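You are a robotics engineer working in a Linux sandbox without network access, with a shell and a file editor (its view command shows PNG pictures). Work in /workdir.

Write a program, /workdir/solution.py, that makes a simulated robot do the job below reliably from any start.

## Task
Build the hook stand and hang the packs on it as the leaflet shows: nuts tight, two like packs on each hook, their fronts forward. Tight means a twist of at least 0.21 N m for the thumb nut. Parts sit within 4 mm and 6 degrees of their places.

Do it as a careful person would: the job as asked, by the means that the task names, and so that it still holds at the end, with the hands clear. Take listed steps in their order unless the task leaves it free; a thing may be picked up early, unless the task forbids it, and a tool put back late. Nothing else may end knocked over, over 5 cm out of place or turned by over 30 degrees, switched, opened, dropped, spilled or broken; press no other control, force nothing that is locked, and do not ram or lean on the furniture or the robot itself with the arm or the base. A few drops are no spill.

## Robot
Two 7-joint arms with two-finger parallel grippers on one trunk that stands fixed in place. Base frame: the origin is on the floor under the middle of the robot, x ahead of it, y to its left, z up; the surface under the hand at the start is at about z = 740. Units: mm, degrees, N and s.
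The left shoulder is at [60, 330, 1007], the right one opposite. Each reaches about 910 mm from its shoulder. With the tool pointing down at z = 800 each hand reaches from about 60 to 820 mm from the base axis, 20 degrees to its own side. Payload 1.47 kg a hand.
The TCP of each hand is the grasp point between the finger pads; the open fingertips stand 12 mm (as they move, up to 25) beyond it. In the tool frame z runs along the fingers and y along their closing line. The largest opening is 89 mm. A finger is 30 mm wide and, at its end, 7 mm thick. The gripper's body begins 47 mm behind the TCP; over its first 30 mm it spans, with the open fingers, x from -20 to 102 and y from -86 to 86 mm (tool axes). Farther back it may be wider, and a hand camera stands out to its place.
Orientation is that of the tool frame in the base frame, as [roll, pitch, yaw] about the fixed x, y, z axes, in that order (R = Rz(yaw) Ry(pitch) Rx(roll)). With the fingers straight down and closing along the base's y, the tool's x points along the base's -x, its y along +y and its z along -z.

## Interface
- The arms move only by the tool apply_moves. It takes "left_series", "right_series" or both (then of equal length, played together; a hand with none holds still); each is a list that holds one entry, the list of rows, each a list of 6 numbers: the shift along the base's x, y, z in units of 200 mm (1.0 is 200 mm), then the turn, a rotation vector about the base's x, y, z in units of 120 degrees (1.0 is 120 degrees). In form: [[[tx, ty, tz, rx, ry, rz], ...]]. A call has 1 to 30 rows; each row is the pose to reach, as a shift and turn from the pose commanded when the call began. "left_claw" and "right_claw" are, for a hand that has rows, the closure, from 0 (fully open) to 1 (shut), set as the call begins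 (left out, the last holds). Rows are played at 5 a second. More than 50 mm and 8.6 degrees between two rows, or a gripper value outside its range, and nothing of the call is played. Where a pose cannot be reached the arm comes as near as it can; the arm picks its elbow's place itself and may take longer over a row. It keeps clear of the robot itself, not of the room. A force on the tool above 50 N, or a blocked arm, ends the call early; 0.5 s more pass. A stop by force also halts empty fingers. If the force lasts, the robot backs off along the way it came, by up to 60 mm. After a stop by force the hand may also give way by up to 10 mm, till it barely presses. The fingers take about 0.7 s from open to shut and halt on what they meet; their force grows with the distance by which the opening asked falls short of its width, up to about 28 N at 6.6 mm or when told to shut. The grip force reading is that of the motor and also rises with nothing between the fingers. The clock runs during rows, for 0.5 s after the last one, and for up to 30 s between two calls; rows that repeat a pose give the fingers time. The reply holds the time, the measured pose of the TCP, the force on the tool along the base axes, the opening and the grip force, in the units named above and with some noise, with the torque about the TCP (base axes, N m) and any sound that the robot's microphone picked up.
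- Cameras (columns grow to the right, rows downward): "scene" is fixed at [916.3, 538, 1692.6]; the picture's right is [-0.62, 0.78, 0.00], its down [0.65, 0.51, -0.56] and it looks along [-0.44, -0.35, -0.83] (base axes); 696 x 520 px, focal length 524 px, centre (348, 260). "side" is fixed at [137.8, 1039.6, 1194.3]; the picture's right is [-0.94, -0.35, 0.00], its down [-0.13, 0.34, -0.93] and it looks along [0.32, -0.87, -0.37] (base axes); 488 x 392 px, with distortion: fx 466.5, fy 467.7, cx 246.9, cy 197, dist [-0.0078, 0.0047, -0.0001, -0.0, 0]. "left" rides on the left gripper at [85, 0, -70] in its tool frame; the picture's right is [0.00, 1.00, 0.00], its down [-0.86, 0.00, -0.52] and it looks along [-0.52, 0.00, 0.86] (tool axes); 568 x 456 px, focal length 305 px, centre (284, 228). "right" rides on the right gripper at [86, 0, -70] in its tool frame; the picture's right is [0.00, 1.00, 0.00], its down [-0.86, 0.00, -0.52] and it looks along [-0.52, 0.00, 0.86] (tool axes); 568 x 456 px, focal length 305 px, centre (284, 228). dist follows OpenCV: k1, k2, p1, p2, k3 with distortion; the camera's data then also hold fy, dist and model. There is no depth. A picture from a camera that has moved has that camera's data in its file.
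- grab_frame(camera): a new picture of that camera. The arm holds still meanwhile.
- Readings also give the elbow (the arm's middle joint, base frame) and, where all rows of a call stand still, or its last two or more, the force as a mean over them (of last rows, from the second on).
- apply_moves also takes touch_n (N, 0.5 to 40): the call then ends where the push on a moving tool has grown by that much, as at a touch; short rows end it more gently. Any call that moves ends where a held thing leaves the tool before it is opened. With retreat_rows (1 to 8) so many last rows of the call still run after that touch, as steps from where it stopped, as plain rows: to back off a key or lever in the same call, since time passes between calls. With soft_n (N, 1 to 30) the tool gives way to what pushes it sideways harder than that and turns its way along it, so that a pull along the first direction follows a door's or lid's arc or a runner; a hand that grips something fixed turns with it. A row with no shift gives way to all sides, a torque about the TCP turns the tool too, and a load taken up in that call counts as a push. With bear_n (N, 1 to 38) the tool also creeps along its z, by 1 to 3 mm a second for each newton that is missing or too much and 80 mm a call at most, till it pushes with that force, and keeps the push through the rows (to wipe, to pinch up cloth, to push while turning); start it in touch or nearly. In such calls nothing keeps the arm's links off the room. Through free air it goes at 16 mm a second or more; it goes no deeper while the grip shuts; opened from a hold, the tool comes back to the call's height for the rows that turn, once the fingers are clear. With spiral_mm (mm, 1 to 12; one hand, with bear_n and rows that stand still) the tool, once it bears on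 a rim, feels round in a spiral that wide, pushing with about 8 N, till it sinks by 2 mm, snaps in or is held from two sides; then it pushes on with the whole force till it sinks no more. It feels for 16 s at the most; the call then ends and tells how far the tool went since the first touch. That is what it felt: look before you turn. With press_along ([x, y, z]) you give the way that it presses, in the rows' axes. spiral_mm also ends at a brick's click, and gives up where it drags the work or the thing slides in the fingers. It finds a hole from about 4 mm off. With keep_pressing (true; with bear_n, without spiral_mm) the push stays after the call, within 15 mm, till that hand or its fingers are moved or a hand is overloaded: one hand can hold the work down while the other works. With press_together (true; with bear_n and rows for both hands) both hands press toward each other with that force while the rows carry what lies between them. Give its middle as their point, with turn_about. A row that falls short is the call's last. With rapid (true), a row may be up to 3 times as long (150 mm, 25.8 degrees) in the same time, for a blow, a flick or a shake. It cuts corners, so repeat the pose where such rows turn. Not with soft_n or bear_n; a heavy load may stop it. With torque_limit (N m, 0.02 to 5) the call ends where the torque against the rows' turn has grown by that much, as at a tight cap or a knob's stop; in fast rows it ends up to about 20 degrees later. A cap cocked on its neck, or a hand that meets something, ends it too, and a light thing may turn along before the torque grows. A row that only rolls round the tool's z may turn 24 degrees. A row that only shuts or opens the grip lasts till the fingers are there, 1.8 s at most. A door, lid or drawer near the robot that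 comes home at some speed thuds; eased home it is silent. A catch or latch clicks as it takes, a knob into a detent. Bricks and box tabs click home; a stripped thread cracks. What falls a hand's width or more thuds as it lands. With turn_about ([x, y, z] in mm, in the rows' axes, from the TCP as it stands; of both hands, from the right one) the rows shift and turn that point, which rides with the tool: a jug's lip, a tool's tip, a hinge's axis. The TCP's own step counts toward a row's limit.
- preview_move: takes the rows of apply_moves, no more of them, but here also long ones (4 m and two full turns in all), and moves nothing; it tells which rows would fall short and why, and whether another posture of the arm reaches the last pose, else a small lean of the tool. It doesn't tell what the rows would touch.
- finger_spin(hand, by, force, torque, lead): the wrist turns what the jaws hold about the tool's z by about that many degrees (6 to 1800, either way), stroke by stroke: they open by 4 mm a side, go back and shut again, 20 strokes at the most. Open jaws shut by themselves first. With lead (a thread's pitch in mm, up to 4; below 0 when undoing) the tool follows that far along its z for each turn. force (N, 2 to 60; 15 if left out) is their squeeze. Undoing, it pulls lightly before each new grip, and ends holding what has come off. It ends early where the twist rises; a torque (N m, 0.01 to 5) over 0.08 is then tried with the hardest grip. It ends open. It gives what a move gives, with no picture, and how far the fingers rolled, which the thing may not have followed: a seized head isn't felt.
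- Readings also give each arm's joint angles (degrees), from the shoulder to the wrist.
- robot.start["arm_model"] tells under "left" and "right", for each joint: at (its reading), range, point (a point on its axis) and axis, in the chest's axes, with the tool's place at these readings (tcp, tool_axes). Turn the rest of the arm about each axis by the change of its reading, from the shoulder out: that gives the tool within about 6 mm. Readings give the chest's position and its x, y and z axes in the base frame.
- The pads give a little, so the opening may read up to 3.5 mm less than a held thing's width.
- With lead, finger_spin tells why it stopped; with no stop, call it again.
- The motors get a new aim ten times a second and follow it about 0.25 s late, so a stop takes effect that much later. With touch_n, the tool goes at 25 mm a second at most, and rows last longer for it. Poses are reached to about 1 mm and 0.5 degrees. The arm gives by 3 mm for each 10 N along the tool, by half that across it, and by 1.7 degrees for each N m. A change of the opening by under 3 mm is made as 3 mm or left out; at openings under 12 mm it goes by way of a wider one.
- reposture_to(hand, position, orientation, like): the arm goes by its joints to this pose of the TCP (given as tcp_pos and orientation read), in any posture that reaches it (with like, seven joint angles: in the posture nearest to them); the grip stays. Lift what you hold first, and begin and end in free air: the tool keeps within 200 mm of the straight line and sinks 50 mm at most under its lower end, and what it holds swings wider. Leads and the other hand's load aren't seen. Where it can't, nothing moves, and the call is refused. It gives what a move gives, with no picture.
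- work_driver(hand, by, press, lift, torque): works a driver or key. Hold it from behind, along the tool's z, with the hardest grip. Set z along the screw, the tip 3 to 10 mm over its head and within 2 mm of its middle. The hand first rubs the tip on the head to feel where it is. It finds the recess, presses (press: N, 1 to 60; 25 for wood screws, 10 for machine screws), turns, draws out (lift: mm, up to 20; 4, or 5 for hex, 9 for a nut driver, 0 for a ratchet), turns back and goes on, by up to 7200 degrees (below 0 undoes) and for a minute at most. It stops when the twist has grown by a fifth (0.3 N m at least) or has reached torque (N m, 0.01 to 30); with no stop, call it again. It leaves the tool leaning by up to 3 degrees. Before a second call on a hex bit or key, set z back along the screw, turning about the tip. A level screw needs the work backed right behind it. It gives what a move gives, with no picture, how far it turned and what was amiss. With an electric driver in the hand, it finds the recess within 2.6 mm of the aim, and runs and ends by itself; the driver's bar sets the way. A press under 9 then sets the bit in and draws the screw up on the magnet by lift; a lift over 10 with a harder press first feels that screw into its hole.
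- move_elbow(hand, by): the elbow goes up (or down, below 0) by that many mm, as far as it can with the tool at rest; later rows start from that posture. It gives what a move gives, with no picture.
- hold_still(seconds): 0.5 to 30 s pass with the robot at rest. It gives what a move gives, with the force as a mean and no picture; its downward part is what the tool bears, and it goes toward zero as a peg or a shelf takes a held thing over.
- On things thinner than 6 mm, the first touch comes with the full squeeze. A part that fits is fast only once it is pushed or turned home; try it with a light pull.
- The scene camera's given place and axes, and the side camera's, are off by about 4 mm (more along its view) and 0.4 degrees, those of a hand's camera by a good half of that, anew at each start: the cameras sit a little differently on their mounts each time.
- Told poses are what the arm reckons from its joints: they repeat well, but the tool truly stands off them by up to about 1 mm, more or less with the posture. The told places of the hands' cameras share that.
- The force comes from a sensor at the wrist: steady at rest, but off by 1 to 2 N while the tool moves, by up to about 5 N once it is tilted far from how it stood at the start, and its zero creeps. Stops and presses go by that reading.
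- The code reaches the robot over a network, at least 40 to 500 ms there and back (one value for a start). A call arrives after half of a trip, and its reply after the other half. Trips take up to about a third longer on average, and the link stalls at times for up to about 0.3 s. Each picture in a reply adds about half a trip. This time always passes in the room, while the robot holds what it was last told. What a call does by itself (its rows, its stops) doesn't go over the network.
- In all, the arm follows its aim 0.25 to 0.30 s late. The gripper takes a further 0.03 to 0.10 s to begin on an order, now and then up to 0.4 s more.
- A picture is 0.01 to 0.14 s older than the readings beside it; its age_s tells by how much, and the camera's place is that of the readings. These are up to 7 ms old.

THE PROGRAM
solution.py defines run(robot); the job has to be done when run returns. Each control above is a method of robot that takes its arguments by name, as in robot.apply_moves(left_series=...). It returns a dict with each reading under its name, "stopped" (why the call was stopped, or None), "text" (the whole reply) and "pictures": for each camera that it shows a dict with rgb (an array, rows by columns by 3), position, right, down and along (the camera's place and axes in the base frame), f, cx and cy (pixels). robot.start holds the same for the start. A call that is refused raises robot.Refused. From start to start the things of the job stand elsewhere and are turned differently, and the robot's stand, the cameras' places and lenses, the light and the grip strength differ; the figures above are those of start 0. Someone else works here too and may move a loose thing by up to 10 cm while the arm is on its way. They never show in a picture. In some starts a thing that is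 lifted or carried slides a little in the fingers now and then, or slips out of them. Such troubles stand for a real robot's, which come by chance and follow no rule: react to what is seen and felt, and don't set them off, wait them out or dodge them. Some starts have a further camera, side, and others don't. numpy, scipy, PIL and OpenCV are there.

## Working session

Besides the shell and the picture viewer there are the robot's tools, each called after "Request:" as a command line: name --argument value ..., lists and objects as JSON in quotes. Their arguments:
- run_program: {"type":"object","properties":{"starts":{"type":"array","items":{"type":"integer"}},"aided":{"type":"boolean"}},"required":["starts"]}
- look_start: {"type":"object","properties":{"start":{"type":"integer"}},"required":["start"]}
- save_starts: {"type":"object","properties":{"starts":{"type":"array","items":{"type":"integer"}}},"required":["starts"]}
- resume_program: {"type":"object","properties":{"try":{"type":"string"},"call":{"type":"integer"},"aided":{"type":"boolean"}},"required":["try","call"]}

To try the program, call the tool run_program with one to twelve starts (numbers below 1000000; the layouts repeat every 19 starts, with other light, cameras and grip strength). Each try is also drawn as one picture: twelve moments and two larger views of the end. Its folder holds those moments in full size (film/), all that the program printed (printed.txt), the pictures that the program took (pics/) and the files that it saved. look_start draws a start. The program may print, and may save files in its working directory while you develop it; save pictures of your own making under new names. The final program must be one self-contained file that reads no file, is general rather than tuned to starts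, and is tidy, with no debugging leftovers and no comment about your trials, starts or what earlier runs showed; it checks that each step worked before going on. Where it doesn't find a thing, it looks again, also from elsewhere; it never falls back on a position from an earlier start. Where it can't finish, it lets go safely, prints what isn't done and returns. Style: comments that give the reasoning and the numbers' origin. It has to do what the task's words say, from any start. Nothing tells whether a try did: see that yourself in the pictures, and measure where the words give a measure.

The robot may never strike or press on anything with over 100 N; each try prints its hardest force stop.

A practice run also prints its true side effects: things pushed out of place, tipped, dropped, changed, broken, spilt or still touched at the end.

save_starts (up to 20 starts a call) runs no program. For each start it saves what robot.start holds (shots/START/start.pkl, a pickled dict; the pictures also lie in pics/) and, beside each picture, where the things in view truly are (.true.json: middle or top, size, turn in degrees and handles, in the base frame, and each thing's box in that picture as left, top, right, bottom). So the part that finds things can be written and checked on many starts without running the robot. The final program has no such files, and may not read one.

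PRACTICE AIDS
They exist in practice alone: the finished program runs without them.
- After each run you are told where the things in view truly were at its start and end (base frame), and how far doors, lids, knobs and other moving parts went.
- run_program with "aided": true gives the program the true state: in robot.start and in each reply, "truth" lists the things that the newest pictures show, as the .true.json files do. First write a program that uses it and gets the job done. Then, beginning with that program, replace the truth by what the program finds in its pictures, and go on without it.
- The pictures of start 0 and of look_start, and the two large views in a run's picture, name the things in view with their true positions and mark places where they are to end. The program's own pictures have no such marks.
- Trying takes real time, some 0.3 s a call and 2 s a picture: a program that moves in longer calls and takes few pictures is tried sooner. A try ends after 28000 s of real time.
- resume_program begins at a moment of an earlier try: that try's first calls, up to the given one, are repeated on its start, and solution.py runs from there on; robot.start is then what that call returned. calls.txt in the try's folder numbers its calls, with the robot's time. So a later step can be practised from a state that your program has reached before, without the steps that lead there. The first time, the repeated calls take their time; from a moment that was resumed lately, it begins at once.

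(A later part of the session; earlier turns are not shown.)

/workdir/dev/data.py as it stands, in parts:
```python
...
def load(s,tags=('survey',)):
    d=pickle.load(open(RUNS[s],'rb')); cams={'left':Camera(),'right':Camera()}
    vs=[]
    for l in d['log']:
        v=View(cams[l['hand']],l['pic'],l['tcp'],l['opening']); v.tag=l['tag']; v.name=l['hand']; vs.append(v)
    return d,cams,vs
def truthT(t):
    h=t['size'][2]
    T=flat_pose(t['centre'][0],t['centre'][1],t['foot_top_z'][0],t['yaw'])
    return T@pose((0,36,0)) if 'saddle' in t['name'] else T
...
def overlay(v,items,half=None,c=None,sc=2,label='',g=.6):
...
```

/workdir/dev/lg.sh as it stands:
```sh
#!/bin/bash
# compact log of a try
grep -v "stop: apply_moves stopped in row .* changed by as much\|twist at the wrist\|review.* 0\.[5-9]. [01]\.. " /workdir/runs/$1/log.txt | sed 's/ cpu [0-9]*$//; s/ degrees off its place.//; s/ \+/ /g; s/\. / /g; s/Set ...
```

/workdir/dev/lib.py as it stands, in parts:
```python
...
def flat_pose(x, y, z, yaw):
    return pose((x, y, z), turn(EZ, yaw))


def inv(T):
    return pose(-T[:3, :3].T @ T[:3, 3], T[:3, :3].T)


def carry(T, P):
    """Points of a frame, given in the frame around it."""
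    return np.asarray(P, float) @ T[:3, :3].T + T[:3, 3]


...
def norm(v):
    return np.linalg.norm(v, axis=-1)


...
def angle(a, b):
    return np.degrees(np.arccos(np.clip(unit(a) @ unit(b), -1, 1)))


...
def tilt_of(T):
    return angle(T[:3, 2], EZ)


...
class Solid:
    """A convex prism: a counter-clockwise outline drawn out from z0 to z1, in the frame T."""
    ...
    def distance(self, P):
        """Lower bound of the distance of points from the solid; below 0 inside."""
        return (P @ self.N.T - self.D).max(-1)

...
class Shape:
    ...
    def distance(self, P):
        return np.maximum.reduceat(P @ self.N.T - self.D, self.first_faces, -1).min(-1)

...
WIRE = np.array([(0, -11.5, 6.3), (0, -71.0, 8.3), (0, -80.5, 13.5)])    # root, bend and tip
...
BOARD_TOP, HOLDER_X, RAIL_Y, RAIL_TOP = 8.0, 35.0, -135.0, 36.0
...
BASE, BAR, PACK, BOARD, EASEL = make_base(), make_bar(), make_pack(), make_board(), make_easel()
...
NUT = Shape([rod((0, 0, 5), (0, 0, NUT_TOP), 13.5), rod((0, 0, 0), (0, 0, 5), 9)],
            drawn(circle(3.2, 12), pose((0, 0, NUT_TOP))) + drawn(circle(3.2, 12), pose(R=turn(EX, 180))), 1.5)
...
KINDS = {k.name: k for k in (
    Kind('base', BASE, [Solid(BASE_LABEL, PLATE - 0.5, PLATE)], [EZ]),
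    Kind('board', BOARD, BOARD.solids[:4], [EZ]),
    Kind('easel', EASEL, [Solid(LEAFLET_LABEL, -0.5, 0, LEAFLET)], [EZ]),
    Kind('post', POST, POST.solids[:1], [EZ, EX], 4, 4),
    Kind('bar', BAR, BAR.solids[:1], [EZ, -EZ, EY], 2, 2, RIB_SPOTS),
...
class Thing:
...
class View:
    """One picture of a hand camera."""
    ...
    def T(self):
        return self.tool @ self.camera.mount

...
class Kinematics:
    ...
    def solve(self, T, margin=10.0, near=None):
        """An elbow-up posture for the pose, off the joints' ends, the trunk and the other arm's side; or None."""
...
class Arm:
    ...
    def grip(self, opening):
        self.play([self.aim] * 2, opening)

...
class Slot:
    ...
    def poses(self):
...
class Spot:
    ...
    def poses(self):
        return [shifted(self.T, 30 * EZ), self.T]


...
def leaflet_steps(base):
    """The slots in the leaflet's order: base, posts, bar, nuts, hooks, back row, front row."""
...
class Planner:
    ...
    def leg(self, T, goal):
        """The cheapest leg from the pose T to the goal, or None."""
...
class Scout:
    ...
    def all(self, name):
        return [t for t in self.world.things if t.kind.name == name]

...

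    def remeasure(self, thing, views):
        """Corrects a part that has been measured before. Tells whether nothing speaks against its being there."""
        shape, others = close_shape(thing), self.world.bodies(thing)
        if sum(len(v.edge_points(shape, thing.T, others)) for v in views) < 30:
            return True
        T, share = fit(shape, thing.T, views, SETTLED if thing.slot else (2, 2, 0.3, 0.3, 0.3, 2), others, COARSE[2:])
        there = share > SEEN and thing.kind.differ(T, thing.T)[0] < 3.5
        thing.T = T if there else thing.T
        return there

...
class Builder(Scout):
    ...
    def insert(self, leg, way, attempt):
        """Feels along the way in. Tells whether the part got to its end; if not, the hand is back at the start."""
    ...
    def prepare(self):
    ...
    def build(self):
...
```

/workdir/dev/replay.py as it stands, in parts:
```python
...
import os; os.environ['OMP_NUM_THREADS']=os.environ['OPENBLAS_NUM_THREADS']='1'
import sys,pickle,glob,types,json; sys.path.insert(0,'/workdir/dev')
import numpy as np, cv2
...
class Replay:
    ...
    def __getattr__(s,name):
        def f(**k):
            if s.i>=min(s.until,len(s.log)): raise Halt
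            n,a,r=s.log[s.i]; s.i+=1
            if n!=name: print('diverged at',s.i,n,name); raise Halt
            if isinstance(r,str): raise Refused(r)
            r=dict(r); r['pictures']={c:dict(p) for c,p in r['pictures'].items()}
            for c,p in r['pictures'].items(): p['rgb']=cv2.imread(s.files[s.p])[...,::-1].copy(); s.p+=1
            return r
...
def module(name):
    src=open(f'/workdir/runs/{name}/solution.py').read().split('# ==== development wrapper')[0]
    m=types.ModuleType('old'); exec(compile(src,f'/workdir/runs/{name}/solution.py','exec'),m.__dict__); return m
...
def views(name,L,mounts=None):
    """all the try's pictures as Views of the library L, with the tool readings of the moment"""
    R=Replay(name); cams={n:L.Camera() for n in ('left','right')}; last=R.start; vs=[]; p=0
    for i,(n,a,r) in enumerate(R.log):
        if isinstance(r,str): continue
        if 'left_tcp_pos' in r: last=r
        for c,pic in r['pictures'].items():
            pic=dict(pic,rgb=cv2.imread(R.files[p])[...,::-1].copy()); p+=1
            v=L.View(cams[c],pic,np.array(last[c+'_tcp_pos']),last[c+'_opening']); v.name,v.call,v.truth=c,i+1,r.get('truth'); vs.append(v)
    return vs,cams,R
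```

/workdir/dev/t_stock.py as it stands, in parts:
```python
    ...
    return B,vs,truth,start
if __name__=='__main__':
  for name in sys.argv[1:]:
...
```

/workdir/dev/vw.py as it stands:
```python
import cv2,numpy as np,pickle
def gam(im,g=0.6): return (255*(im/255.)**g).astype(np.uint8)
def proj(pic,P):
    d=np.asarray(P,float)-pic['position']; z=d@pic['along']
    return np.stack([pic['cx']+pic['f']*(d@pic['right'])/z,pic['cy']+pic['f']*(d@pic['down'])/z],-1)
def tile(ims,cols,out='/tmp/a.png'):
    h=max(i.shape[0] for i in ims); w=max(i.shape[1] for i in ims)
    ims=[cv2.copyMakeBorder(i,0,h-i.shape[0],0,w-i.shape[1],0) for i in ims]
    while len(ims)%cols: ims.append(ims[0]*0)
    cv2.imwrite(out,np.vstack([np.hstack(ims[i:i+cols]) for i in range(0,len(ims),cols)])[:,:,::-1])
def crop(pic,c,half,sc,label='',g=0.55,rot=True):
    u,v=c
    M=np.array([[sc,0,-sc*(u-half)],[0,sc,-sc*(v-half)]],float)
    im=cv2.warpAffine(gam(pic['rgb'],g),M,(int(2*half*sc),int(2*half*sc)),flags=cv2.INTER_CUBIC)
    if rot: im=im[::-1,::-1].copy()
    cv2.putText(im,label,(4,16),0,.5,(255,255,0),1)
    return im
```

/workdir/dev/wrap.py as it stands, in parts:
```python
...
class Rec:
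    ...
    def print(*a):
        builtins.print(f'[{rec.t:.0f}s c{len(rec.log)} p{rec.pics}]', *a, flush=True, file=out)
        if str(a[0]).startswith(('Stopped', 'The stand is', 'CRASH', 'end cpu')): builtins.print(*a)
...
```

```bash
cd /workdir && for s in 1 5 6; do echo "== $s"; dev/lg.sh 013_start$s | grep -v "sits [01]\.. mm and [01]"; done
```

```text
== 1
[164s c67 p30] left post [605 351 748.] -> left post cost 0.1 tilts 0 0 G [ 0 0 123.]
[183s c75 p32] in hand [ 3.8 0.2 -3.2] [ 0 -1.1 0 ]
[207s c88 p36] left post [606 281 748.] -> right post cost 6.3 tilts 15 15 G [ 0 -3 123.]
[250s c107 p42] left bar [330 -94 740.] -> crossbar cost 2.0 tilts 0 0 G [ 0 0 28.]
[291s c127 p48] left nut [517 278 748.] -> left nut cost 3.5 tilts 0 0 G [ 0 0 34.]
[306s c134 p50] in hand [-0.5 0 0.1] [0 1.6 0 ]
[508s c157 p56] right nut [553 175 748.] -> right nut cost 6.0 tilts 2 0 G [ 0 0 29.]
[528s c164 p58] in hand [ 0.5 -0 0.5] [-0 1.8 -0 ]
[718s c179 p62] left hook [696 321 740.] -> hook 1 cost 2.9 tilts 0 0 G [ 0 0 37.]
[770s c201 p68] left hook [549 409 740.] -> hook 2 cost 3.1 tilts 0 0 G [ 0 0 37.]
[789s c208 p70] in hand [ 0.7 0 -3.4] [-0 5.5 0 ]
[812s c220 p74] left hook [430 232 748.] -> hook 3 cost 7.5 tilts 0 0 G [ 0 0 44.]
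[866s c240 p80] left hook [666 122 740.] -> spot cost 10.4 tilts 0 0 G [ 0 -56 36.]
[891s c247 p81] ! the fingers did not get hold of the hook.
[900s c251 p83] left hook [666 122 739.] -> spot cost 10.8 tilts 1 0 G [ 0 -56 36.]
[918s c257 p84] ! the fingers did not get hold of the hook.
[924s c261 p86] left hook [665 121 740.] -> spot cost 11.4 tilts 22 22 G [ 0 -9 39.]
[953s c269 p88] ! the hook is not seen in the fingers as it was taken.
[969s c277 p90] left hook [361 10 740.] -> hook 4 cost 7.4 tilts 15 15 G [-4 0 37.]
[991s c284 p92] in hand [ 3.5 0 -3.2] [ 0 -1.6 -0 ]
[1035s c302 p98] right pink pack [ 570 -259 740.] -> back pink pack cost 3.2 tilts 0 0 G [ 0 -9 82.]
[1057s c309 p100] in hand [ 3.1 -0.2 -3 ] [-0 -1 -0.]
[1082s c319 p102] The back pink pack sits 4.2 mm and 0.8
[1082s c319 p102] examine pink pack: moved 3.6 mm 1 deg, up [-0 0.01 1 ]
[1082s c319 p102] right pink pack [595 65 792.] -> back pink pack cost 3.9 tilts 8 8 G [ 0 -11 82.]
[1112s c332 p105] ! no grip brings a part to the place of the back yellow pack.
[1160s c340 p109] ! no grip brings a part to the place of the back yellow pack.
[1206s c348 p113] ! no grip brings a part to the place of the back yellow pack.
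[1252s c356 p117] ! no grip brings a part to the place of the back yellow pack.
[1298s c364 p121] ! no grip brings a part to the place of the back yellow pack.
[1344s c372 p125] ! no grip brings a part to the place of the back yellow pack.
[1344s c372 p125] Stopped: the back yellow pack cannot be put in place.
[1380s c373 p125] 
[1380s c373 p125] end
== 5
[149s c67 p30] left post [555 330 748.] -> left post cost 0.1 tilts 0 0 G [ 0 0 123.]
[189s c88 p36] left post [555 400 748.] -> right post cost 0.2 tilts 0 0 G [ 0 0 123.]
[205s c95 p38] in hand [ 4.7 -0 -3 ] [-0 -1.7 0 ]
[228s c108 p42] left bar [340 -48 740.] -> crossbar cost 2.0 tilts 0 0 G [ 0 0 28.]
[265s c128 p48] left nut [579 230 748.] -> left nut cost 3.7 tilts 4 0 G [ 0 0 29.]
[278s c135 p50] in hand [ 1.5 -0 -0.6] [-0 -0.3 -0 ]
[454s c149 p54] left nut [629 89 740.] -> right nut cost 2.8 tilts 5 0 G [ 0 0 34.]
[644s c170 p60] left hook [553 486 740.] -> hook 1 cost 2.7 tilts 0 0 G [ 0 0 37.]
[680s c190 p66] left hook [362 295 748.] -> hook 2 cost 2.7 tilts 0 0 G [ 0 0 37.]
[690s c195 p67] stop: apply_moves stopped in row 4 (left hand): the force on the tool passed its limit at 50 N (the readings
[713s c207 p70] The hook 2 sits 2.1 mm and 0.2
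[722s c211 p72] left hook [473 388 748.] -> hook 3 cost 2.8 tilts 0 0 G [ 0 0 37.]
[734s c217 p73] stop: apply_moves stopped in row 2 (left hand): the force on the tool passed its limit at 54 N (the readings
[734s c217 p73] ! the left arm met something on its way.
[736s c218 p73] stop: apply_moves stopped in row 5 (left hand): the held thing left the tool; the commanded pose is now the 
[736s c218 p73] ! the hook slipped out of the fingers.
[736s c218 p73] The hook is not where it was.
[762s c232 p80] left hook [264 196 740.] -> hook 3 cost 4.6 tilts 7 8 G [-2 0 37.]
[794s c248 p84] ! no grip brings a part to the place of the hook 4.
[802s c252 p86] ! no grip brings a part to the place of the hook 4.
[808s c256 p88] ! no grip brings a part to the place of the hook 4.
[815s c260 p90] ! no grip brings a part to the place of the hook 4.
[822s c264 p92] ! no grip brings a part to the place of the hook 4.
[828s c268 p94] ! no grip brings a part to the place of the hook 4.
[828s c268 p94] Stopped: the hook 4 cannot be put in place.
[834s c269 p94] 
[834s c269 p94] end
== 6
[172s c67 p30] left post [555 300 748.] -> left post cost 0.1 tilts 0 0 G [ 0 0 123.]
[191s c75 p32] in hand [ 2.6 0.2 -2.7] [ 0 -1 0.]
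[216s c87 p36] left post [555 230 748.] -> right post cost 2.8 tilts 8 8 G [ 0 -2 123.]
[257s c107 p42] left bar [365 -44 740.] -> crossbar cost 2.0 tilts 0 0 G [ 0 0 28.]
[270s c112 p43] stop: apply_moves stopped in row 7 (left hand): the held thing left the tool; the commanded pose is now the 
[270s c112 p43] ! the bar slipped out of the fingers.
[270s c112 p43] The bar is not where it was.
[290s c122 p48] left bar [367 -43 740.] -> crossbar cost 3.4 tilts 0 0 G [ 0 0 28.]
[335s c142 p54] left nut [276 -55 740.] -> left nut cost 4.2 tilts 3 0 G [ 0 0 34.]
[539s c164 p60] The right post sits 1.0 mm and 2.0
[559s c172 p62] right nut [467 129 748.] -> right nut cost 3.9 tilts 2 0 G [ 0 0 34.]
[581s c180 p64] in hand [-2.1 -0 0.9] [-0 5.1 0 ]
[610s c193 p68] stop: apply_moves stopped in row 10 (right hand): the held thing left the tool; the commanded pose is now th
[610s c193 p68] ! the nut slipped out of the fingers.
[610s c193 p68] The nut is not where it was.
[803s c288 p112] ! there was no part for the right nut.
[905s c329 p130] ! there was no part for the right nut.
[979s c363 p146] ! there was no part for the right nut.
[1064s c400 p162] ! there was no part for the right nut.
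[1155s c443 p182] ! there was no part for the right nut.
[1155s c443 p182] Stopped: the right nut cannot be put in place.
[1171s c445 p182] 
[1171s c445 p182] end
```

```bash
cd /workdir && for s in 8 9 12 14; do echo "== $s"; dev/lg.sh 013_start$s | grep -v "sits [01]\.. mm and [01]"; done
```

```text
== 8
[153s c67 p30] left post [505 350 748.] -> left post cost 0.1 tilts 0 0 G [ 0 0 123.]
[192s c87 p36] left post [505 279 748.] -> right post cost 0.2 tilts 0 0 G [ 0 0 123.]
[206s c94 p38] in hand [ 4 -0.1 -3 ] [-0.1 -1.4 0 ]
[228s c107 p42] left bar [256 78 740.] -> crossbar cost 1.9 tilts 0 0 G [ 0 0 28.]
[267s c127 p48] left nut [562 390 740.] -> left nut cost 3.2 tilts 3 0 G [ 0 0 34.]
[454s c148 p54] left nut [620 347 740.] -> right nut cost 1.6 tilts 0 0 G [ 0 0 29.]
[469s c155 p56] in hand [ 0.4 -0 0.6] [-0 1.8 -0 ]
[645s c169 p60] left hook [558 4 739.] -> hook 1 cost 2.5 tilts 1 0 G [ 0 0 37.]
[664s c176 p62] in hand [ 0.7 -0 0.2] [ 0 -1.6 -0 ]
[690s c189 p66] left hook [425 397 741.] -> hook 2 cost 3.6 tilts 10 0 G [ 0 0 37.]
[734s c209 p72] left hook [343 303 748.] -> spot cost 12.1 tilts 8 8 G [ 0 -32 35.]
[748s c215 p73] ! the fingers did not get hold of the hook.
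[758s c223 p77] left hook [343 303 748.] -> spot cost 13.6 tilts 8 8 G [ 0 -52 35.]
[777s c229 p78] ! the fingers did not get hold of the hook.
[782s c233 p80] left hook [344 303 748.] -> spot cost 17.4 tilts 8 8 G [ 0 -32 35.]
[800s c239 p81] ! the fingers did not get hold of the hook.
[805s c243 p83] left hook [344 303 748.] -> spot cost 18.5 tilts 6 8 G [ 0 -52 35.]
[825s c249 p84] ! the fingers did not get hold of the hook.
[829s c253 p86] left hook [343 304 748.] -> spot cost 22.6 tilts 7 8 G [ 0 -32 35.]
[849s c259 p87] ! the fingers did not get hold of the hook.
[853s c263 p89] left hook [343 303 748.] -> spot cost 23.7 tilts 7 8 G [ 0 -52 35.]
[874s c269 p90] ! the fingers did not get hold of the hook.
[874s c269 p90] Stopped: the hook 3 cannot be put in place.
[882s c271 p90] 
[882s c271 p90] end
== 9
[162s c68 p30] left post [655 299 748.] -> left post cost 1.7 tilts 0 0 G [ 0 0 123.]
[207s c89 p36] left post [655 229 748.] -> right post cost 0.1 tilts 0 0 G [ 0 0 123.]
[246s c110 p42] left bar [409 -82 740.] -> crossbar cost 2.1 tilts 0 0 G [ 0 0 28.]
[293s c134 p50] left nut [492 209 748.] -> spot cost 16.9 tilts 27 30 G [13 0 34.]
[320s c142 p52] in hand [-0.9 -0 -0.2] [-0 4.1 0 ]
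[360s c160 p58] right nut [420 -22 741.] -> left nut cost 3.6 tilts 3 0 G [ 0 0 34.]
[552s c177 p62] ! no grip brings a part to the place of the right nut.
[565s c182 p64] left nut [621 341 755.] -> spot cost 25.1 tilts 53 38 G [16 0 32.]
[584s c189 p66] in hand [ 1.7 -0 -3 ] [-0 1.8 0 ]
[597s c197 p68] examine nut: moved 3.0 mm 3 deg, up [-0.02 -0.04 1 ]
[597s c197 p68] left nut [601 432 741.] -> right nut cost 2.2 tilts 2 0 G [ 0 0 29.]
[619s c206 p69] refused reposture_to it found no way there; nothing moved
[799s c222 p74] left hook [411 301 748.] -> hook 1 cost 3.2 tilts 0 0 G [ 0 0 37.]
[843s c242 p80] left hook [497 104 741.] -> hook 2 cost 3.9 tilts 3 0 G [ 0 0 37.]
[863s c250 p82] in hand [ 0.1 0 -3.6] [-0 0.1 0 ]
[886s c263 p86] left hook [752 234 740.] -> hook 3 cost 3.3 tilts 0 0 G [ 0 0 37.]
[906s c270 p88] in hand [ 0.8 -0 0 ] [-0 -1.7 0 ]
[930s c283 p92] left hook [480 327 748.] -> hook 4 cost 6.0 tilts 0 0 G [ 0 0 44.]
[945s c289 p93] stop: apply_moves stopped in row 14 (left hand): the held thing left the tool; the commanded pose is now the
[945s c289 p93] ! the hook slipped out of the fingers.
[945s c289 p93] The hook is not where it was.
[1056s c343 p119] ! no grip brings a part to the place of the hook 4.
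[1062s c347 p121] ! no grip brings a part to the place of the hook 4.
[1067s c351 p123] ! no grip brings a part to the place of the hook 4.
[1072s c355 p125] ! no grip brings a part to the place of the hook 4.
[1078s c359 p127] ! no grip brings a part to the place of the hook 4.
[1078s c359 p127] Stopped: the hook 4 cannot be put in place.
[1084s c360 p127] 
[1084s c360 p127] end
== 12
[173s c70 p30] left post [705 301 748.] -> left post cost 16.9 tilts 45 45 G [ 0 9 119.]
[232s c93 p36] left post [705 231 748.] -> right post cost 0.2 tilts 0 0 G [ 0 0 123.]
[250s c101 p38] in hand [ 4 -0.1 -2.8] [-0 -1.5 -0 ]
[271s c114 p42] left bar [421 36 739.] -> crossbar cost 8.6 tilts 15 15 G [ 6 0 32.]
[312s c134 p48] left nut [565 405 740.] -> spot cost 1.4 tilts 0 0 G [ 0 0 29.]
[368s c159 p56] right nut [480 39 740.] -> left nut cost 2.9 tilts 0 0 G [ 0 0 29.]
[382s c166 p58] in hand [-0.8 0 -0.1] [ 0 3.5 -0 ]
[566s c181 p62] left nut [635 398 739.] -> right nut cost 2.3 tilts 2 0 G [ 0 0 34.]
[569s c183 p63] ! the nut or a neighbour has moved.
[574s c187 p65] left nut [635 398 740.] -> right nut cost 2.4 tilts 0 0 G [ 0 0 29.]
[589s c194 p67] in hand [-0.3 -0 0.1] [0 2.2 0 ]
[786s c213 p73] right hook [ 538 -146 740.] -> hook 1 cost 2.5 tilts 0 0 G [ 0 0 37.]
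[804s c220 p75] in hand [ 1.1 -0 -3.2] [ 0 -1 -0.]
[829s c233 p79] right hook [494 238 748.] -> hook 2 cost 4.8 tilts 8 8 G [ 2 0 37.]
[844s c239 p80] ! the fingers did not get hold of the hook.
[858s c245 p82] The hook is not where it was.
[858s c245 p82] ! the hook has to be sought.
[900s c267 p93] left hook [479 175 748.] -> hook 2 cost 8.7 tilts 15 15 G [ 4 0 37.]
[918s c274 p95] in hand [ 2.5 -0 -3.9] [-0 -1.6 0 ]
[935s c282 p97] left hook [626 199 747.] -> hook 3 cost 4.7 tilts 9 8 G [ 2 0 37.]
[949s c288 p98] stop: apply_moves stopped in row 10 (left hand): the held thing left the tool; the commanded pose is now the
[949s c288 p98] ! the hook slipped out of the fingers.
[949s c288 p98] The hook is not where it was.
[966s c298 p103] left hook [770 300 739.] -> spot cost 2.2 tilts 2 0 G [ 0 0 37.]
[990s c305 p105] ! the hook is not seen in the fingers as it was taken.
[1002s c313 p107] examine hook: moved 14.2 mm 0 deg, up [0 0 1.]
[1002s c313 p107] left hook [483 -82 740.] -> hook 3 cost 5.3 tilts 7 8 G [ 2 0 37.]
[1036s c330 p111] ! no grip brings a part to the place of the hook 4.
[1043s c334 p113] ! no grip brings a part to the place of the hook 4.
[1049s c338 p115] ! no grip brings a part to the place of the hook 4.
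[1054s c342 p117] ! no grip brings a part to the place of the hook 4.
[1060s c346 p119] ! no grip brings a part to the place of the hook 4.
[1067s c350 p121] ! no grip brings a part to the place of the hook 4.
[1067s c350 p121] Stopped: the hook 4 cannot be put in place.
[1073s c351 p121] 
[1073s c351 p121] end
== 14
[160s c67 p30] left post [554 350 748.] -> left post cost 0.1 tilts 0 0 G [ 0 0 123.]
[178s c75 p32] in hand [ 2 -0 0.1] [-0 -1.4 -0 ]
[200s c87 p36] left post [555 280 748.] -> right post cost 0.2 tilts 0 0 G [ 0 0 123.]
[214s c93 p37] stop: apply_moves stopped in row 8 (left hand): the held thing left the tool; the commanded pose is now the 
[214s c93 p37] ! the post slipped out of the fingers.
[214s c93 p37] The post is not where it was.
[422s c185 p81] ! there was no part for the right post.
[520s c226 p99] ! there was no part for the right post.
[602s c260 p115] ! there was no part for the right post.
[694s c297 p131] ! there was no part for the right post.
[793s c340 p151] ! there was no part for the right post.
[793s c340 p151] Stopped: the right post cannot be put in place.
[824s c342 p151] 
[824s c342 p151] end
```

```bash
cd /workdir && cat > dev/harvest.py <<'EOF'
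"""replays tries with their own code and keeps the cases of each perception step, for offline tests -> dev/cases/NAME.pkl"""
import sys; sys.path.insert(0,'/workdir/dev')
from replay import *
os.makedirs('/workdir/dev/cases',exist_ok=True)
def harvest(name):
    m=module(name); m.print=lambda *a:None; m.PATIENCE=5; R=Replay(name); B=m.Builder(R); cases=[]
    look=m.Arm.look
    def keep(self): v=look(self); v.index=R.p-1; return v
    m.Arm.look=keep
    def world(): return [(t.kind.name,t.colour,t.T.copy(),t.slot and t.slot.name,t.placed) for t in B.world.things]
    def note(what,**k): cases.append(dict(what=what,call=R.i,world=world(),mounts={a.name:a.camera.mount.copy() for a in B.arms},**k)); return cases[-1]
    def idx(t): return B.world.things.index(t) if t in B.world.things else None
    cg,ju,lo,ch,re,ts,tr=B.check_grip,B.judge,B.locate,B.choose,B.remeasure,B.take_stock,B.transfer
    def check_grip(arm,view):
        c=note('grip',view=view.index,G=arm.load.G.copy(),thing=idx(arm.load.thing),arm=arm.name); cg(arm,view); c['G1']=arm.load.G.copy()
    def judge(slot,views,**k):
        t=slot.thing; c=note('judge',views=[v.index for v in views],thing=idx(t),slot=slot.name); ju(slot,views,**k); c['T']=t.T.copy(); c['want']=slot.poses()[-1]
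    def locate(t,views): c=note('locate',views=[v.index for v in views],thing=idx(t)); lo(t,views); c['T']=t.T.copy()
    def remeasure(t,views): c=note('remeasure',views=[v.index for v in views],thing=idx(t)); c['ok']=re(t,views); c['T']=t.T.copy(); return c['ok']
    def take_stock(views,*a): note('stock',views=[v.index for v in views]); ts(views,*a)
    fails=[]
    def choose(slot):
        c=note('choose',slot=slot.name)
        if fails.count(slot.name)>=2: raise Halt
        try: return ch(slot)
        except m.Trouble: c['failed']=True; fails.append(slot.name); raise
    def transfer(leg): note('leg',thing=idx(leg.thing),G=leg.grip.G,width=leg.grip.width,before=leg.before,after=leg.after,goal=leg.goal.poses(),arm=leg.arm.name); tr(leg)
    B.check_grip,B.judge,B.locate,B.choose,B.remeasure,B.take_stock,B.transfer=check_grip,judge,locate,choose,remeasure,take_stock,transfer
    try: B.prepare(); B.build()
    except (Halt,m.Trouble): pass
    pickle.dump(dict(cases=cases,tables={a.name:a.camera.table for a in B.arms},table=B.world.table.V[:4,:2]),open(f'/workdir/dev/cases/{name}.pkl','wb')); print(name,len(cases),R.i,len(R.log),flush=True)
class Cases:
    def __init__(s,name,L):
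        s.name,s.L=name,L; d=pickle.load(open(f'/workdir/dev/cases/{name}.pkl','rb')); s.cases,s.tables,s.table=d['cases'],d['tables'],d['table']
        s.R=R=Replay(name); s.meta=[]; last=R.start
        for i,(n,a,r) in enumerate(R.log):
            if isinstance(r,str): continue
            if 'left_tcp_pos' in r: last=r
            for c,pic in r['pictures'].items(): s.meta.append((c,pic,last,r.get('truth'),i+1))
    def of(s,what): return [c for c in s.cases if c['what']==what]
    def builder(s,c):
        L=s.L
        class S: start=s.R.start
        B=L.Builder(S); B.world.table=L.Solid(s.table,-1e4,1e4)
        for a in B.arms: a.camera.mount,a.camera.table=c['mounts'][a.name],s.tables[a.name]; a.aim=a.T=a.parking; a.q=a.joints.solve(a.T)
        B.world.things=[L.Thing(L.KINDS[n],col,T) for n,col,T,*_ in c['world']]; B.active=B.arms[0]
        if B.all('base'):
            B.base=B.all('base')[0]; B.slots=L.leaflet_steps(B.base)
            for t,(*_,sl,pl) in zip(B.world.things,c['world']):
                for x in B.slots:
                    if x.name==sl: x.thing,t.slot,t.placed=t,x,pl
        return B
    def view(s,B,i):
        c,pic,last,truth,call=s.meta[i]; arm=B.arms[c=='right']
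        v=s.L.View(arm.camera,dict(pic,rgb=cv2.imread(s.R.files[i])[...,::-1].copy()),np.array(last[c+'_tcp_pos']),last[c+'_opening']); v.truth,v.index,v.call=truth,i,call; return v
NAMES={'base':'base','post':'post','bar':'crossbar','hook':'saddle','pack':'pack'}
def truth_of(truth,kind,p):
    ts=[t for t in truth or [] if NAMES.get(kind,'none') in t['name']]
    return min(ts,key=lambda t:np.linalg.norm(np.array(t['centre'])-p),default=None)
if __name__=='__main__':
    for n in sys.argv[1:]: harvest(n)
EOF
(python3 dev/harvest.py 013_start0 013_start1 013_start5 013_start6 & python3 dev/harvest.py 013_start8 013_start9 013_start12 013_start14; wait) 2>&1 | tail
```

```text
013_start8 94 269 271
013_start0 197 515 516
013_start9 107 351 360
013_start1 126 348 373
013_start12 120 338 351
013_start5 88 256 269
013_start6 72 443 445
013_start14 25 340 342
```

```bash
cd /workdir && cat > dev/t_grip.py <<'EOF'
import sys; sys.path.insert(0,'/workdir/dev')
from harvest import *
import lib as L
from lib import *
np.set_printoptions(suppress=True,linewidth=200)
for name in sys.argv[1:]:
    C=Cases(name,L)
    for c in C.of('grip'):
        B=C.builder(c); t=B.world.things[c['thing']]; v=C.view(B,c['view'])
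        if t.shape is NUT: continue
        T0=v.tool@inv(c['G']); tr=truth_of(v.truth,t.kind.name,carry(T0,t.shape.middle))
        if tr is None or norm(tr['centre']-carry(T0,t.shape.middle))>25: print(name[4:],c['view'],t,'no truth'); continue
        def e(G): return ((carry(v.tool@inv(G),t.shape.middle)-tr['centre'])@v.tool[:3,:3]).round(1)
        print(name[4:],c['view'],t.kind.name,'prior',e(c['G']),'fit',e(c['G1']) if 'G1' in c else None,'tilt',tr['tilt'],round(tilt_of(v.tool@inv(c.get('G1',c['G']))),1))
EOF
python3 dev/t_grip.py 013_start0 013_start1 013_start12 013_start9 013_start5
```

```text
start0 31 post prior [-0.8 -0.7 -0.6] fit [-0.5 -0.7 -0.6] tilt 0 0.2
start0 37 post prior [ 0.9 -0.4 -0.4] fit [-2.1 -0.5  2.6] tilt 0 1.3
start0 43 bar prior [-0.8 -0.3  0. ] fit [-0.6 -0.3 -0.1] tilt 0 0.4
start0 71 hook prior [-0.3 -1.   0.3] fit [-0.8 -1.   0.3] tilt 0 1.4
start0 77 hook prior [1.  0.7 0.5] fit [-0.2  0.8  0.8] tilt 0 0.1
start0 83 hook prior [0.  1.3 0.7] fit [-0.3  1.3  1. ] tilt 0 0.6
start0 87 hook prior [0.7 1.  1.1] fit [0.4 1.  0.7] tilt 91 90.0
start0 91 hook prior [ 0.8  0.5 -0.7] fit [-2.6  0.5  2.2] tilt 4 3.8
start0 95 hook prior [ 0.1 -0.7  0.2] fit [-0.6 -0.7  0.6] tilt 0 0.8
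start0 101 pack prior [ 1.6 -0.7 -4.7] fit [-1.3 -0.7  2.4] tilt 0 0.1
start0 107 pack prior [-0.1  0.   0.3] fit [-1.4  0.   1.7] tilt 0 0.4
start0 113 pack prior [ 0.4 -1.1  1.4] fit [-1.  -1.   2.3] tilt 0 0.2
start0 119 pack prior [-1.4  0.3  0.8] fit [-3.3  0.4  2.6] tilt 1 1.6
start0 130 pack prior [-0.2 -0.1  0.2] fit [-0.6 -0.2  1. ] tilt 0 0.9
start0 138 pack prior [ 0.4  0.4 -0.4] fit [0.  0.4 0. ] tilt 0 0.3
start0 146 pack prior [-0.3 -0.3 -0. ] fit [-2.2 -0.4  2.1] tilt 0 0.7
start0 157 pack prior [ 0.3 -0.2 -0. ] fit [-1.1 -0.2  1.8] tilt 0 0.2
start1 31 post prior [-0.3  0.1  1. ] fit [-3.2 -0.   4.3] tilt 0 1.2
start1 37 post prior [ 0.9 -0.  -2. ] fit [ 1.6 -0.  -1.9] tilt 0 0.2
start1 43 bar prior [-0.6 -0.2 -0.3] fit [-0.2 -0.4 -0.2] tilt 0 0.2
start1 63 hook prior [ 0.6 -1.4  0.1] fit [ 0.6 -1.4  0.4] tilt 0 1.4
start1 69 hook prior [-0.4  1.2 -0.5] fit [-3.4  1.2  2.7] tilt 0 5.4
start1 75 hook prior [0.6 0.8 0.4] fit [1.4 0.8 0.6] tilt 0 0.3
start1 87 hook prior [-0.5  0.3  0.3] fit None tilt 0 0.0
start1 91 hook prior [-0.3 -0.9  0.7] fit [-3.1 -0.9  4. ] tilt 0 1.4
start1 99 pack prior [-0.6 -1.5  0.6] fit [-3.  -1.4  3.5] tilt 0 1.0
start12 31 post prior [ 1.7 -1.5 -1.4] fit [ 1.8 -1.4 -1.3] tilt 0 0.3
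start12 37 post prior [-0.3 -1.6  0.5] fit [-3.1 -1.5  3.4] tilt 0 1.3
start12 43 bar prior [-0.5 -1.3  0.1] fit [-0.4 -1.3 -0.1] tilt 0 0.1
start12 74 hook prior [ 0.3  0.6 -2. ] fit [-0.3  0.6  1.2] tilt 0 1.0
start12 94 hook prior [ 0.3  0.3 -1.2] fit [-1.6  0.3  2.8] tilt 1 1.6
start12 104 hook prior [ -0.5  -0.7 -13.8] fit None tilt 6 0.2
start12 108 hook prior [ 0.7  0.1 -0.1] fit [0.2 0.1 0.3] tilt 0 1.1
start9 31 post prior [-0.3  0.9 -0.4] fit [-0.8  0.9 -0.6] tilt 0 0.5
start9 37 post prior [0.2 1.2 0.3] fit [-0.4  1.1  0.3] tilt 0 0.4
start9 43 bar prior [0.4 0.1 0.2] fit [0.2 0.  0.1] tilt 0 0.1
start9 75 hook prior [-2.1 -0.9 -0.5] fit [-2.4 -1.  -0.3] tilt 0 0.8
start9 81 hook prior [ 0.3  1.3 -3.6] fit [ 0.2  1.3 -0. ] tilt 1 0.3
start9 87 hook prior [-1.6 -1.2 -0.1] fit [-1.7 -1.2 -0.1] tilt 0 1.7
start5 31 post prior [-0.2  0.3 -0. ] fit [-0.5  0.3 -0.1] tilt 0 0.6
start5 37 post prior [ 0.2 -0.3 -0. ] fit [-3.1 -0.3  3.1] tilt 0 1.6
start5 43 bar prior [-0.1 -0.5  0.1] fit [ 0.1 -0.5 -0.2] tilt 0 0.2
start5 61 hook prior [-0.2  1.4  0.5] fit [-1.1  1.4  0.4] tilt 0 1.0
start5 67 hook prior [-0.9 -0.6  2. ] fit [-1.7 -0.6  1.9] tilt 2 0.6
start5 81 hook prior [-0.9  0.8 -0.2] fit [-0.7  0.8  0. ] tilt 0 1.4
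```

```bash
cd /workdir && cat > dev/calls.py <<'EOF'
"""calls.py try from to: the recorded calls"""
import sys; sys.path.insert(0,'/workdir/dev')
from replay import *
R=Replay(sys.argv[1]); np.set_printoptions(suppress=True,linewidth=200); p=0
for i,(n,a,r) in enumerate(R.log,1):
    if not isinstance(r,str): p+=len(r['pictures'])
    if int(sys.argv[2])<=i<=int(sys.argv[3]):
        if isinstance(r,str): print(i,n,r); continue
        if n=='grab_frame': print(i,'pic',p-1); continue
        h=a.get('hand') or ('left' if 'left_series' in a else 'right'); rows=a.get(h+'_series',[[]])[0]
        o={k:(round(89*(1-v),1) if 'claw' in k else v) for k,v in a.items() if 'series' not in k and k not in('hand','like','position','orientation')}
        print(i,n[:6],len(rows),np.round(np.array(rows[-1][:3])*200,1) if rows else '',o,'tcp',np.round(r[h+'_tcp_pos'],1),'F',np.round(r[h+'_wrist_force'],1),'open',r[h+'_opening'],'g',r[h+'_grasp_force'],(r['stopped'] or '')[:int(sys.argv[4]) if len(sys.argv)>4 else 60],r.get('sound','') or '')
EOF
python3 dev/calls.py 013_start8 210 215; python3 dev/calls.py 013_start1 243 246; echo; python3 dev/calls.py 013_start5 192 197 300;python3 dev/calls.py 013_start5 213 218 300; python3 - <<'EOF'
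import sys; sys.path.insert(0,'/workdir/dev')
from replay import *
R=Replay('013_start6'); r=R.log[192][2]; print(r['text']); print(r.keys())
EOF
```

```text
210 apply_ 3 [-47.8  42.3 -61.5] {'left_claw': 21.0} tcp [325.3 320.4 837.7] F [-0.7 -0.6  0.3] open 21.2 g 0.0  
211 pic 72
212 apply_ 13 [ -5.1   4.7 -54.6] {'touch_n': 5} tcp [320.9 325.4 782.8] F [-0.6 -0.5  0.4] open 21.2 g 0.1  
213 apply_ 2 [0. 0. 0.] {'left_claw': 0.0} tcp [320.8 325.4 782.9] F [-0.5 -0.6  0.4] open 0.0 g 22.3  
214 apply_ 2 [0. 0. 0.] {'left_claw': 21.0} tcp [320.9 325.4 782.9] F [-0.5 -0.5  0.5] open 20.7 g 0.1  
215 apply_ 7 [ 5.1 -5.  54.5] {} tcp [325.6 320.6 837.9] F [-0.6 -0.5  0.1] open 20.7 g 0.1  
243 pic 80
244 apply_ 14 [  1.   -0.8 -55. ] {'touch_n': 5} tcp [675.1 175.8 775.3] F [ 0.6 -0.7  0.5] open 20.8 g 0.1  
245 apply_ 2 [0. 0. 0.] {'left_claw': 0.0} tcp [675.1 175.8 775.4] F [ 0.7 -0.8  0.5] open 0.0 g 23.1  
246 apply_ 2 [0. 0. 0.] {'left_claw': 21.0} tcp [675.1 175.8 775.4] F [ 0.7 -0.7  0.6] open 20.8 g 0.0  

192 pic 66
193 apply_ 13 [ -0.2  -0.4 -55. ] {'touch_n': 5} tcp [361.5 295.5 785.7] F [-0.1 -0.3  0. ] open 38.5 g 0.1  
194 apply_ 2 [0. 0. 0.] {'left_claw': 14.8} tcp [361.5 295.6 785.7] F [ 0.  -0.3  0. ] open 22.8 g 27.6  
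195 apply_ 7 [ 0.  0. 42.] {} tcp [365. 295. 806.] F [-1.5 -1.1  5. ] open 23.2 g 28.1 stopped in row 4 (left hand): the force on the tool passed its limit at 50 N (the readings are from after the stop); the commanded pose is now the measured one 
196 apply_ 26 [ 124.8 -176.6  180. ] {} tcp [488.1 118.4 983.9] F [-0.2 -0.1 -0.3] open 23.2 g 28.2  
197 apply_ 8 [ 18.2 -55.4 -33.8] {} tcp [506.4  63.3 948.9] F [-0.1 -0.2 -0.1] open 23.2 g 28.0  
213 pic 72
214 apply_ 13 [  0.3  -0.  -55. ] {'touch_n': 5} tcp [473.3 387.9 785.1] F [ 0.  -0.1 -0.1] open 39.2 g 0.0  
215 apply_ 2 [0. 0. 0.] {'left_claw': 14.8} tcp [473.3 387.9 785.1] F [ 0.1 -0.1  0.1] open 22.8 g 27.0  
216 apply_ 7 [ 0.  0. 42.] {} tcp [449.  392.5 796.7] F [ -8.5   5.  -43.8] open 24.0 g 26.7  
217 apply_ 19 [  59.8 -394.7  152.7] {} tcp [448.4 395.4 796.9] F [ 7.2  2.5 -7. ] open 24.0 g 27.1 stopped in row 2 (left hand): the force on the tool passed its limit at 54 N (the readings are from after the stop); the commanded pose is now the measured one 
218 apply_ 25 [  1.4 154.8  10.2] {} tcp [448.2 404.9 889.8] F [ 0.  -0.5  0. ] open 14.5 g 0.0 stopped in row 5 (left hand): the held thing left the tool; the commanded pose is now the measured one 
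t: 610.4
left_tcp_pos: [300.1, 559.8, 1079.9]
left_orientation: [-179.8, -0.2, -79.9]
left_wrist_force: [-0.2, 0.9, -0.3]
left_wrist_torque: [-0.16, -0.04, 0.0]
left_opening: 88.8
left_grasp_force: 0.0
left_joint angles: [-50.0, -28.5, 4.6, 125.1, 2.5, 83.3, -126.1]
left_elbow: [3.0, 255.1, 1289.0]
right_tcp_pos: [442.0, -113.7, 974.3]
right_orientation: [-179.1, -0.6, -56.2]
right_wrist_force: [-0.3, 0.1, -1.1]
right_wrist_torque: [-0.02, -0.04, 0.0]
right_opening: 19.6
right_grasp_force: 0.5
right_joint angles: [-24.8, -11.0, 51.6, 123.2, 9.2, 63.0, 78.4]
right_elbow: [55.0, -282.9, 1301.1]
right joints allow a turn about the tool's z of: [130.0, -260.0]
chest position: [0.1, 0.2, 1007.0]
chest axes: [[1.0, 0.0, 0.0], [0.0, 1.0, 0.0], [0.0, 0.0, 1.0]]
stopped in row 10 (right hand): the held thing left the tool; the commanded pose is now the measured one
dict_keys(['stopped', 'text', 't', 'left_tcp_pos', 'left_orientation', 'left_wrist_force', 'left_wrist_torque', 'left_opening', 'left_grasp_force', 'left_joint angles', 'left_elbow', 'right_tcp_pos', 'right_orientation', 'right_wrist_force', 'right_wrist_torque', 'right_opening', 'right_grasp_force', 'right_joint angles', 'right_elbow', "right joints allow a turn about the tool's z of", 'chest position', 'chest axes', 'stopped in row 10 (right hand)', 'truth', 'pictures'])
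```

```bash
cd /workdir && cat > /tmp/a.py <<'EOF'
import sys; sys.path.insert(0,'/workdir/dev')
from harvest import *
import lib as L
from lib import *
from data import overlay
C=Cases('013_start5',L); c=C.of('leg')[6]; B=C.builder(c); ims=[]
for i in (64,65,70,71):
    v=C.view(B,i); ims.append(gam(v.rgb,.6))
tile(ims,2)
EOF
python3 /tmp/a.py
```

```text
(no output)
```

View /tmp/a.png

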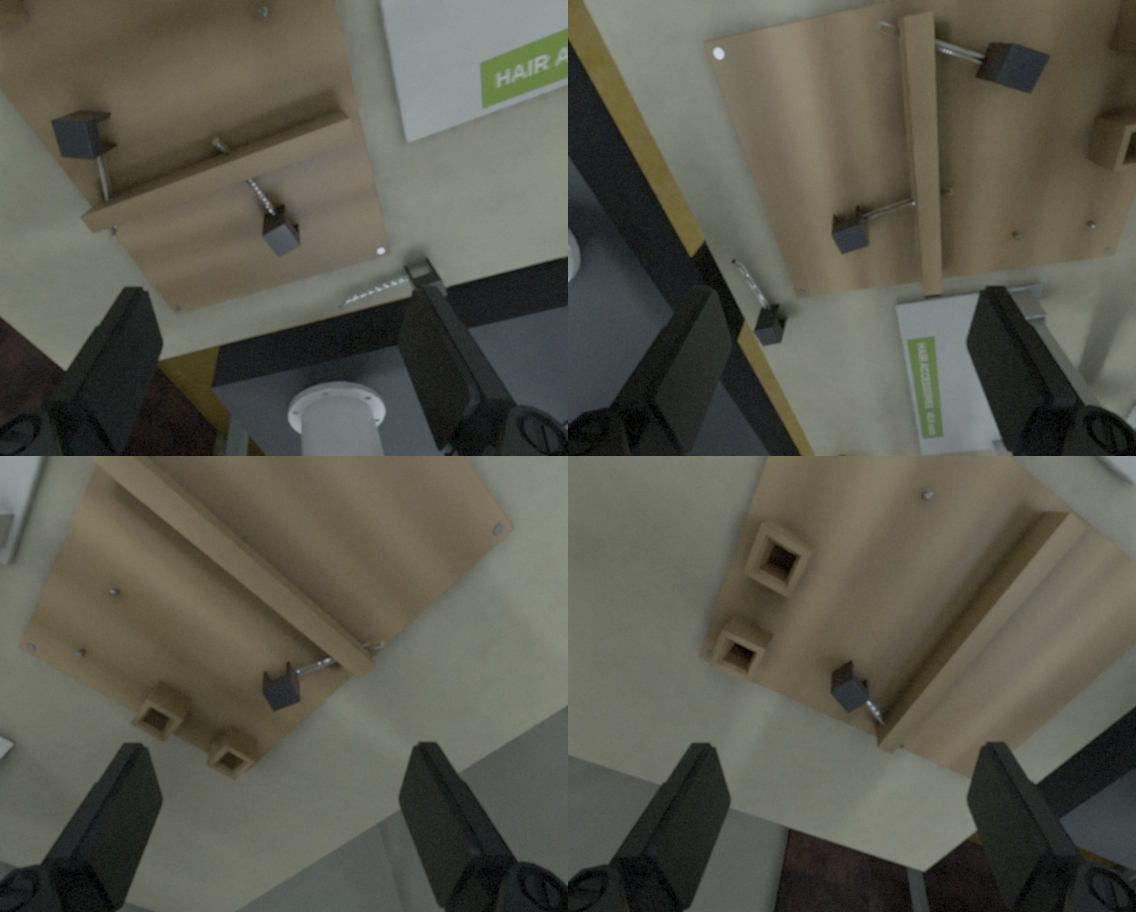

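```bash
cd /workdir && cat > /tmp/a.py <<'EOF'
import sys; sys.path.insert(0,'/workdir/dev')
from harvest import *
import lib as L
from lib import *
from data import overlay
C=Cases('013_start5',L); c=C.of('leg')[6]; B=C.builder(c); ims=[]
b=B.all('board')[0]; P=carry(b.T,(40,RAIL_Y,18)); cand=[]
for i in range(len(C.meta)):
    cam,pic,last,*_=C.meta[i]; d=np.array(pic['position'])-P; dl=d@b.T[:3,:3]
    if norm(d)<450 and angle(-d,pic['along'])<35: cand.append((-abs(dl[1])/dl[2],i))
for _,i in sorted(cand)[:4]:
    v=C.view(B,i); ims.append(overlay(v,[],half=100,c=P,sc=2.6,label=str(i),g=.55))
tile(ims,2)
EOF
python3 /tmp/a.py
```

```text
(no output)
```

View /tmp/a.png

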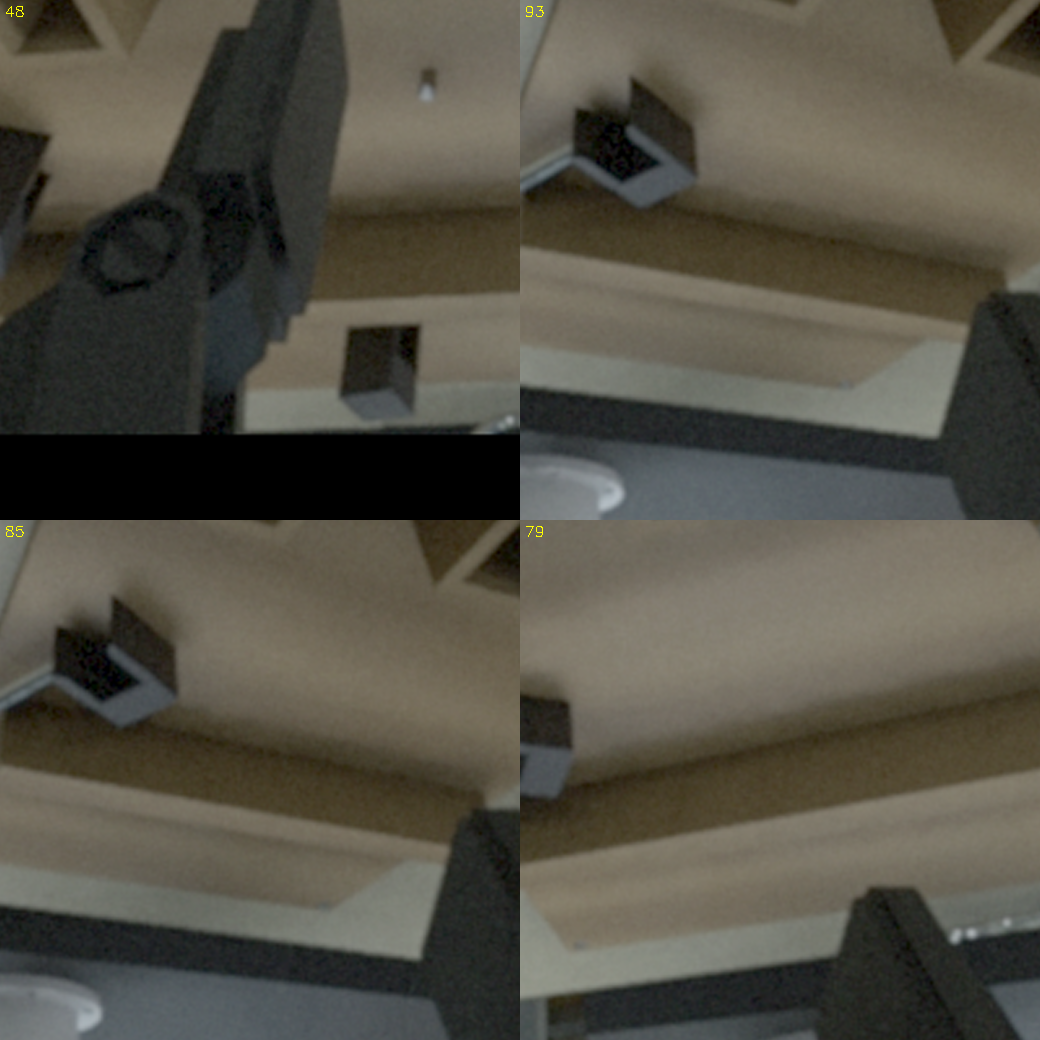

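```bash
cd /workdir && cat > /tmp/a.py <<'EOF'
import sys,json,glob; sys.path.insert(0,'/workdir/dev')
from data import *
for s in range(19):
    th={}
    for f in glob.glob(f'/workdir/shots/{s}/pics/*.true.json'):
        for t in json.load(open(f))['things']: th[(t['name'],tuple(t['centre']))]=t
    th=list(th.values()); posts=[t for t in th if 'post' in t['name']]
    c=np.mean([t['centre'] for t in posts],0); Bd=flat_pose(c[0],c[1],740,-90); out=[]
    for t in th:
        if 'saddle' in t['name']:
            T=truthT(t)
            if t['tilt']>20: out.append(f"tilt{t['tilt']}"); continue
            w=carry(inv(Bd)@T,np.vstack([np.linspace(WIRE[0],WIRE[1],30),np.linspace(WIRE[1],WIRE[2],6)]))
            d=[so.distance(w).min()-2.5 for so in BOARD.solids[1:4]]
            out.append(f"t{t['tilt']} z{t['foot_top_z'][0]:.0f} "+('THROUGH '+str(np.round(d)) if min(d)<-1.5 else f'{min(d):.0f}'))
    print(s,out)
EOF
python3 /tmp/a.py
```

```text
0 ['t0 z740 10', 'tilt90', 't0 z740 54', 't0 z740 25']
1 ['t0 z740 62', 't0 z740 52', 't0 z740 83', 't0 z748 37']
2 ['t0 z748 THROUGH [-10. 104.  85.]', 't0 z740 126', 't0 z740 54', 't0 z740 77']
3 ['t0 z740 131', 't0 z748 68', 't0 z740 160', 't0 z740 46']
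4 ['t0 z740 49', 't0 z740 138', 't0 z740 139', 't0 z740 203']
5 ['t0 z748 THROUGH [-9. 75. 75.]', 't0 z748 THROUGH [-9. 97. 97.]', 't0 z740 147', 't0 z740 75']
6 ['t0 z740 71', 't0 z748 103', 't2 z755 2', 't0 z740 137']
7 ['t0 z740 37', 't0 z748 43', 't0 z740 52', 't0 z740 68']
8 ['t0 z748 21', 't0 z748 24', 't10 z740 46', 't0 z740 181']
9 ['t0 z748 4', 't0 z748 105', 't0 z740 59', 't3 z740 23']
10 ['t0 z740 73', 't0 z748 2', 't0 z740 82', 't0 z740 215']
11 ['t0 z740 36', 't0 z740 114', 't0 z748 7', 't0 z740 128']
12 ['t0 z740 50', 't0 z748 1', 't0 z748 67', 't0 z740 209']
13 ['tilt90', 't0 z740 70', 't0 z748 39', 't0 z748 33']
14 ['tilt90', 't0 z748 9', 't0 z740 39', 't0 z740 33']
15 ['t0 z748 THROUGH [ -9. 126.  82.]', 't0 z740 61', 't0 z748 17', 't0 z740 55']
16 ['t0 z748 8', 't0 z740 34', 't0 z748 THROUGH [-9. 73. 62.]', 't0 z748 31']
17 ['t0 z740 67', 't0 z748 6', 't0 z740 27', 't0 z748 78']
18 ['t0 z748 THROUGH [-10.  94.  94.]', 't0 z740 144', 't0 z748 31', 't0 z740 44']
```

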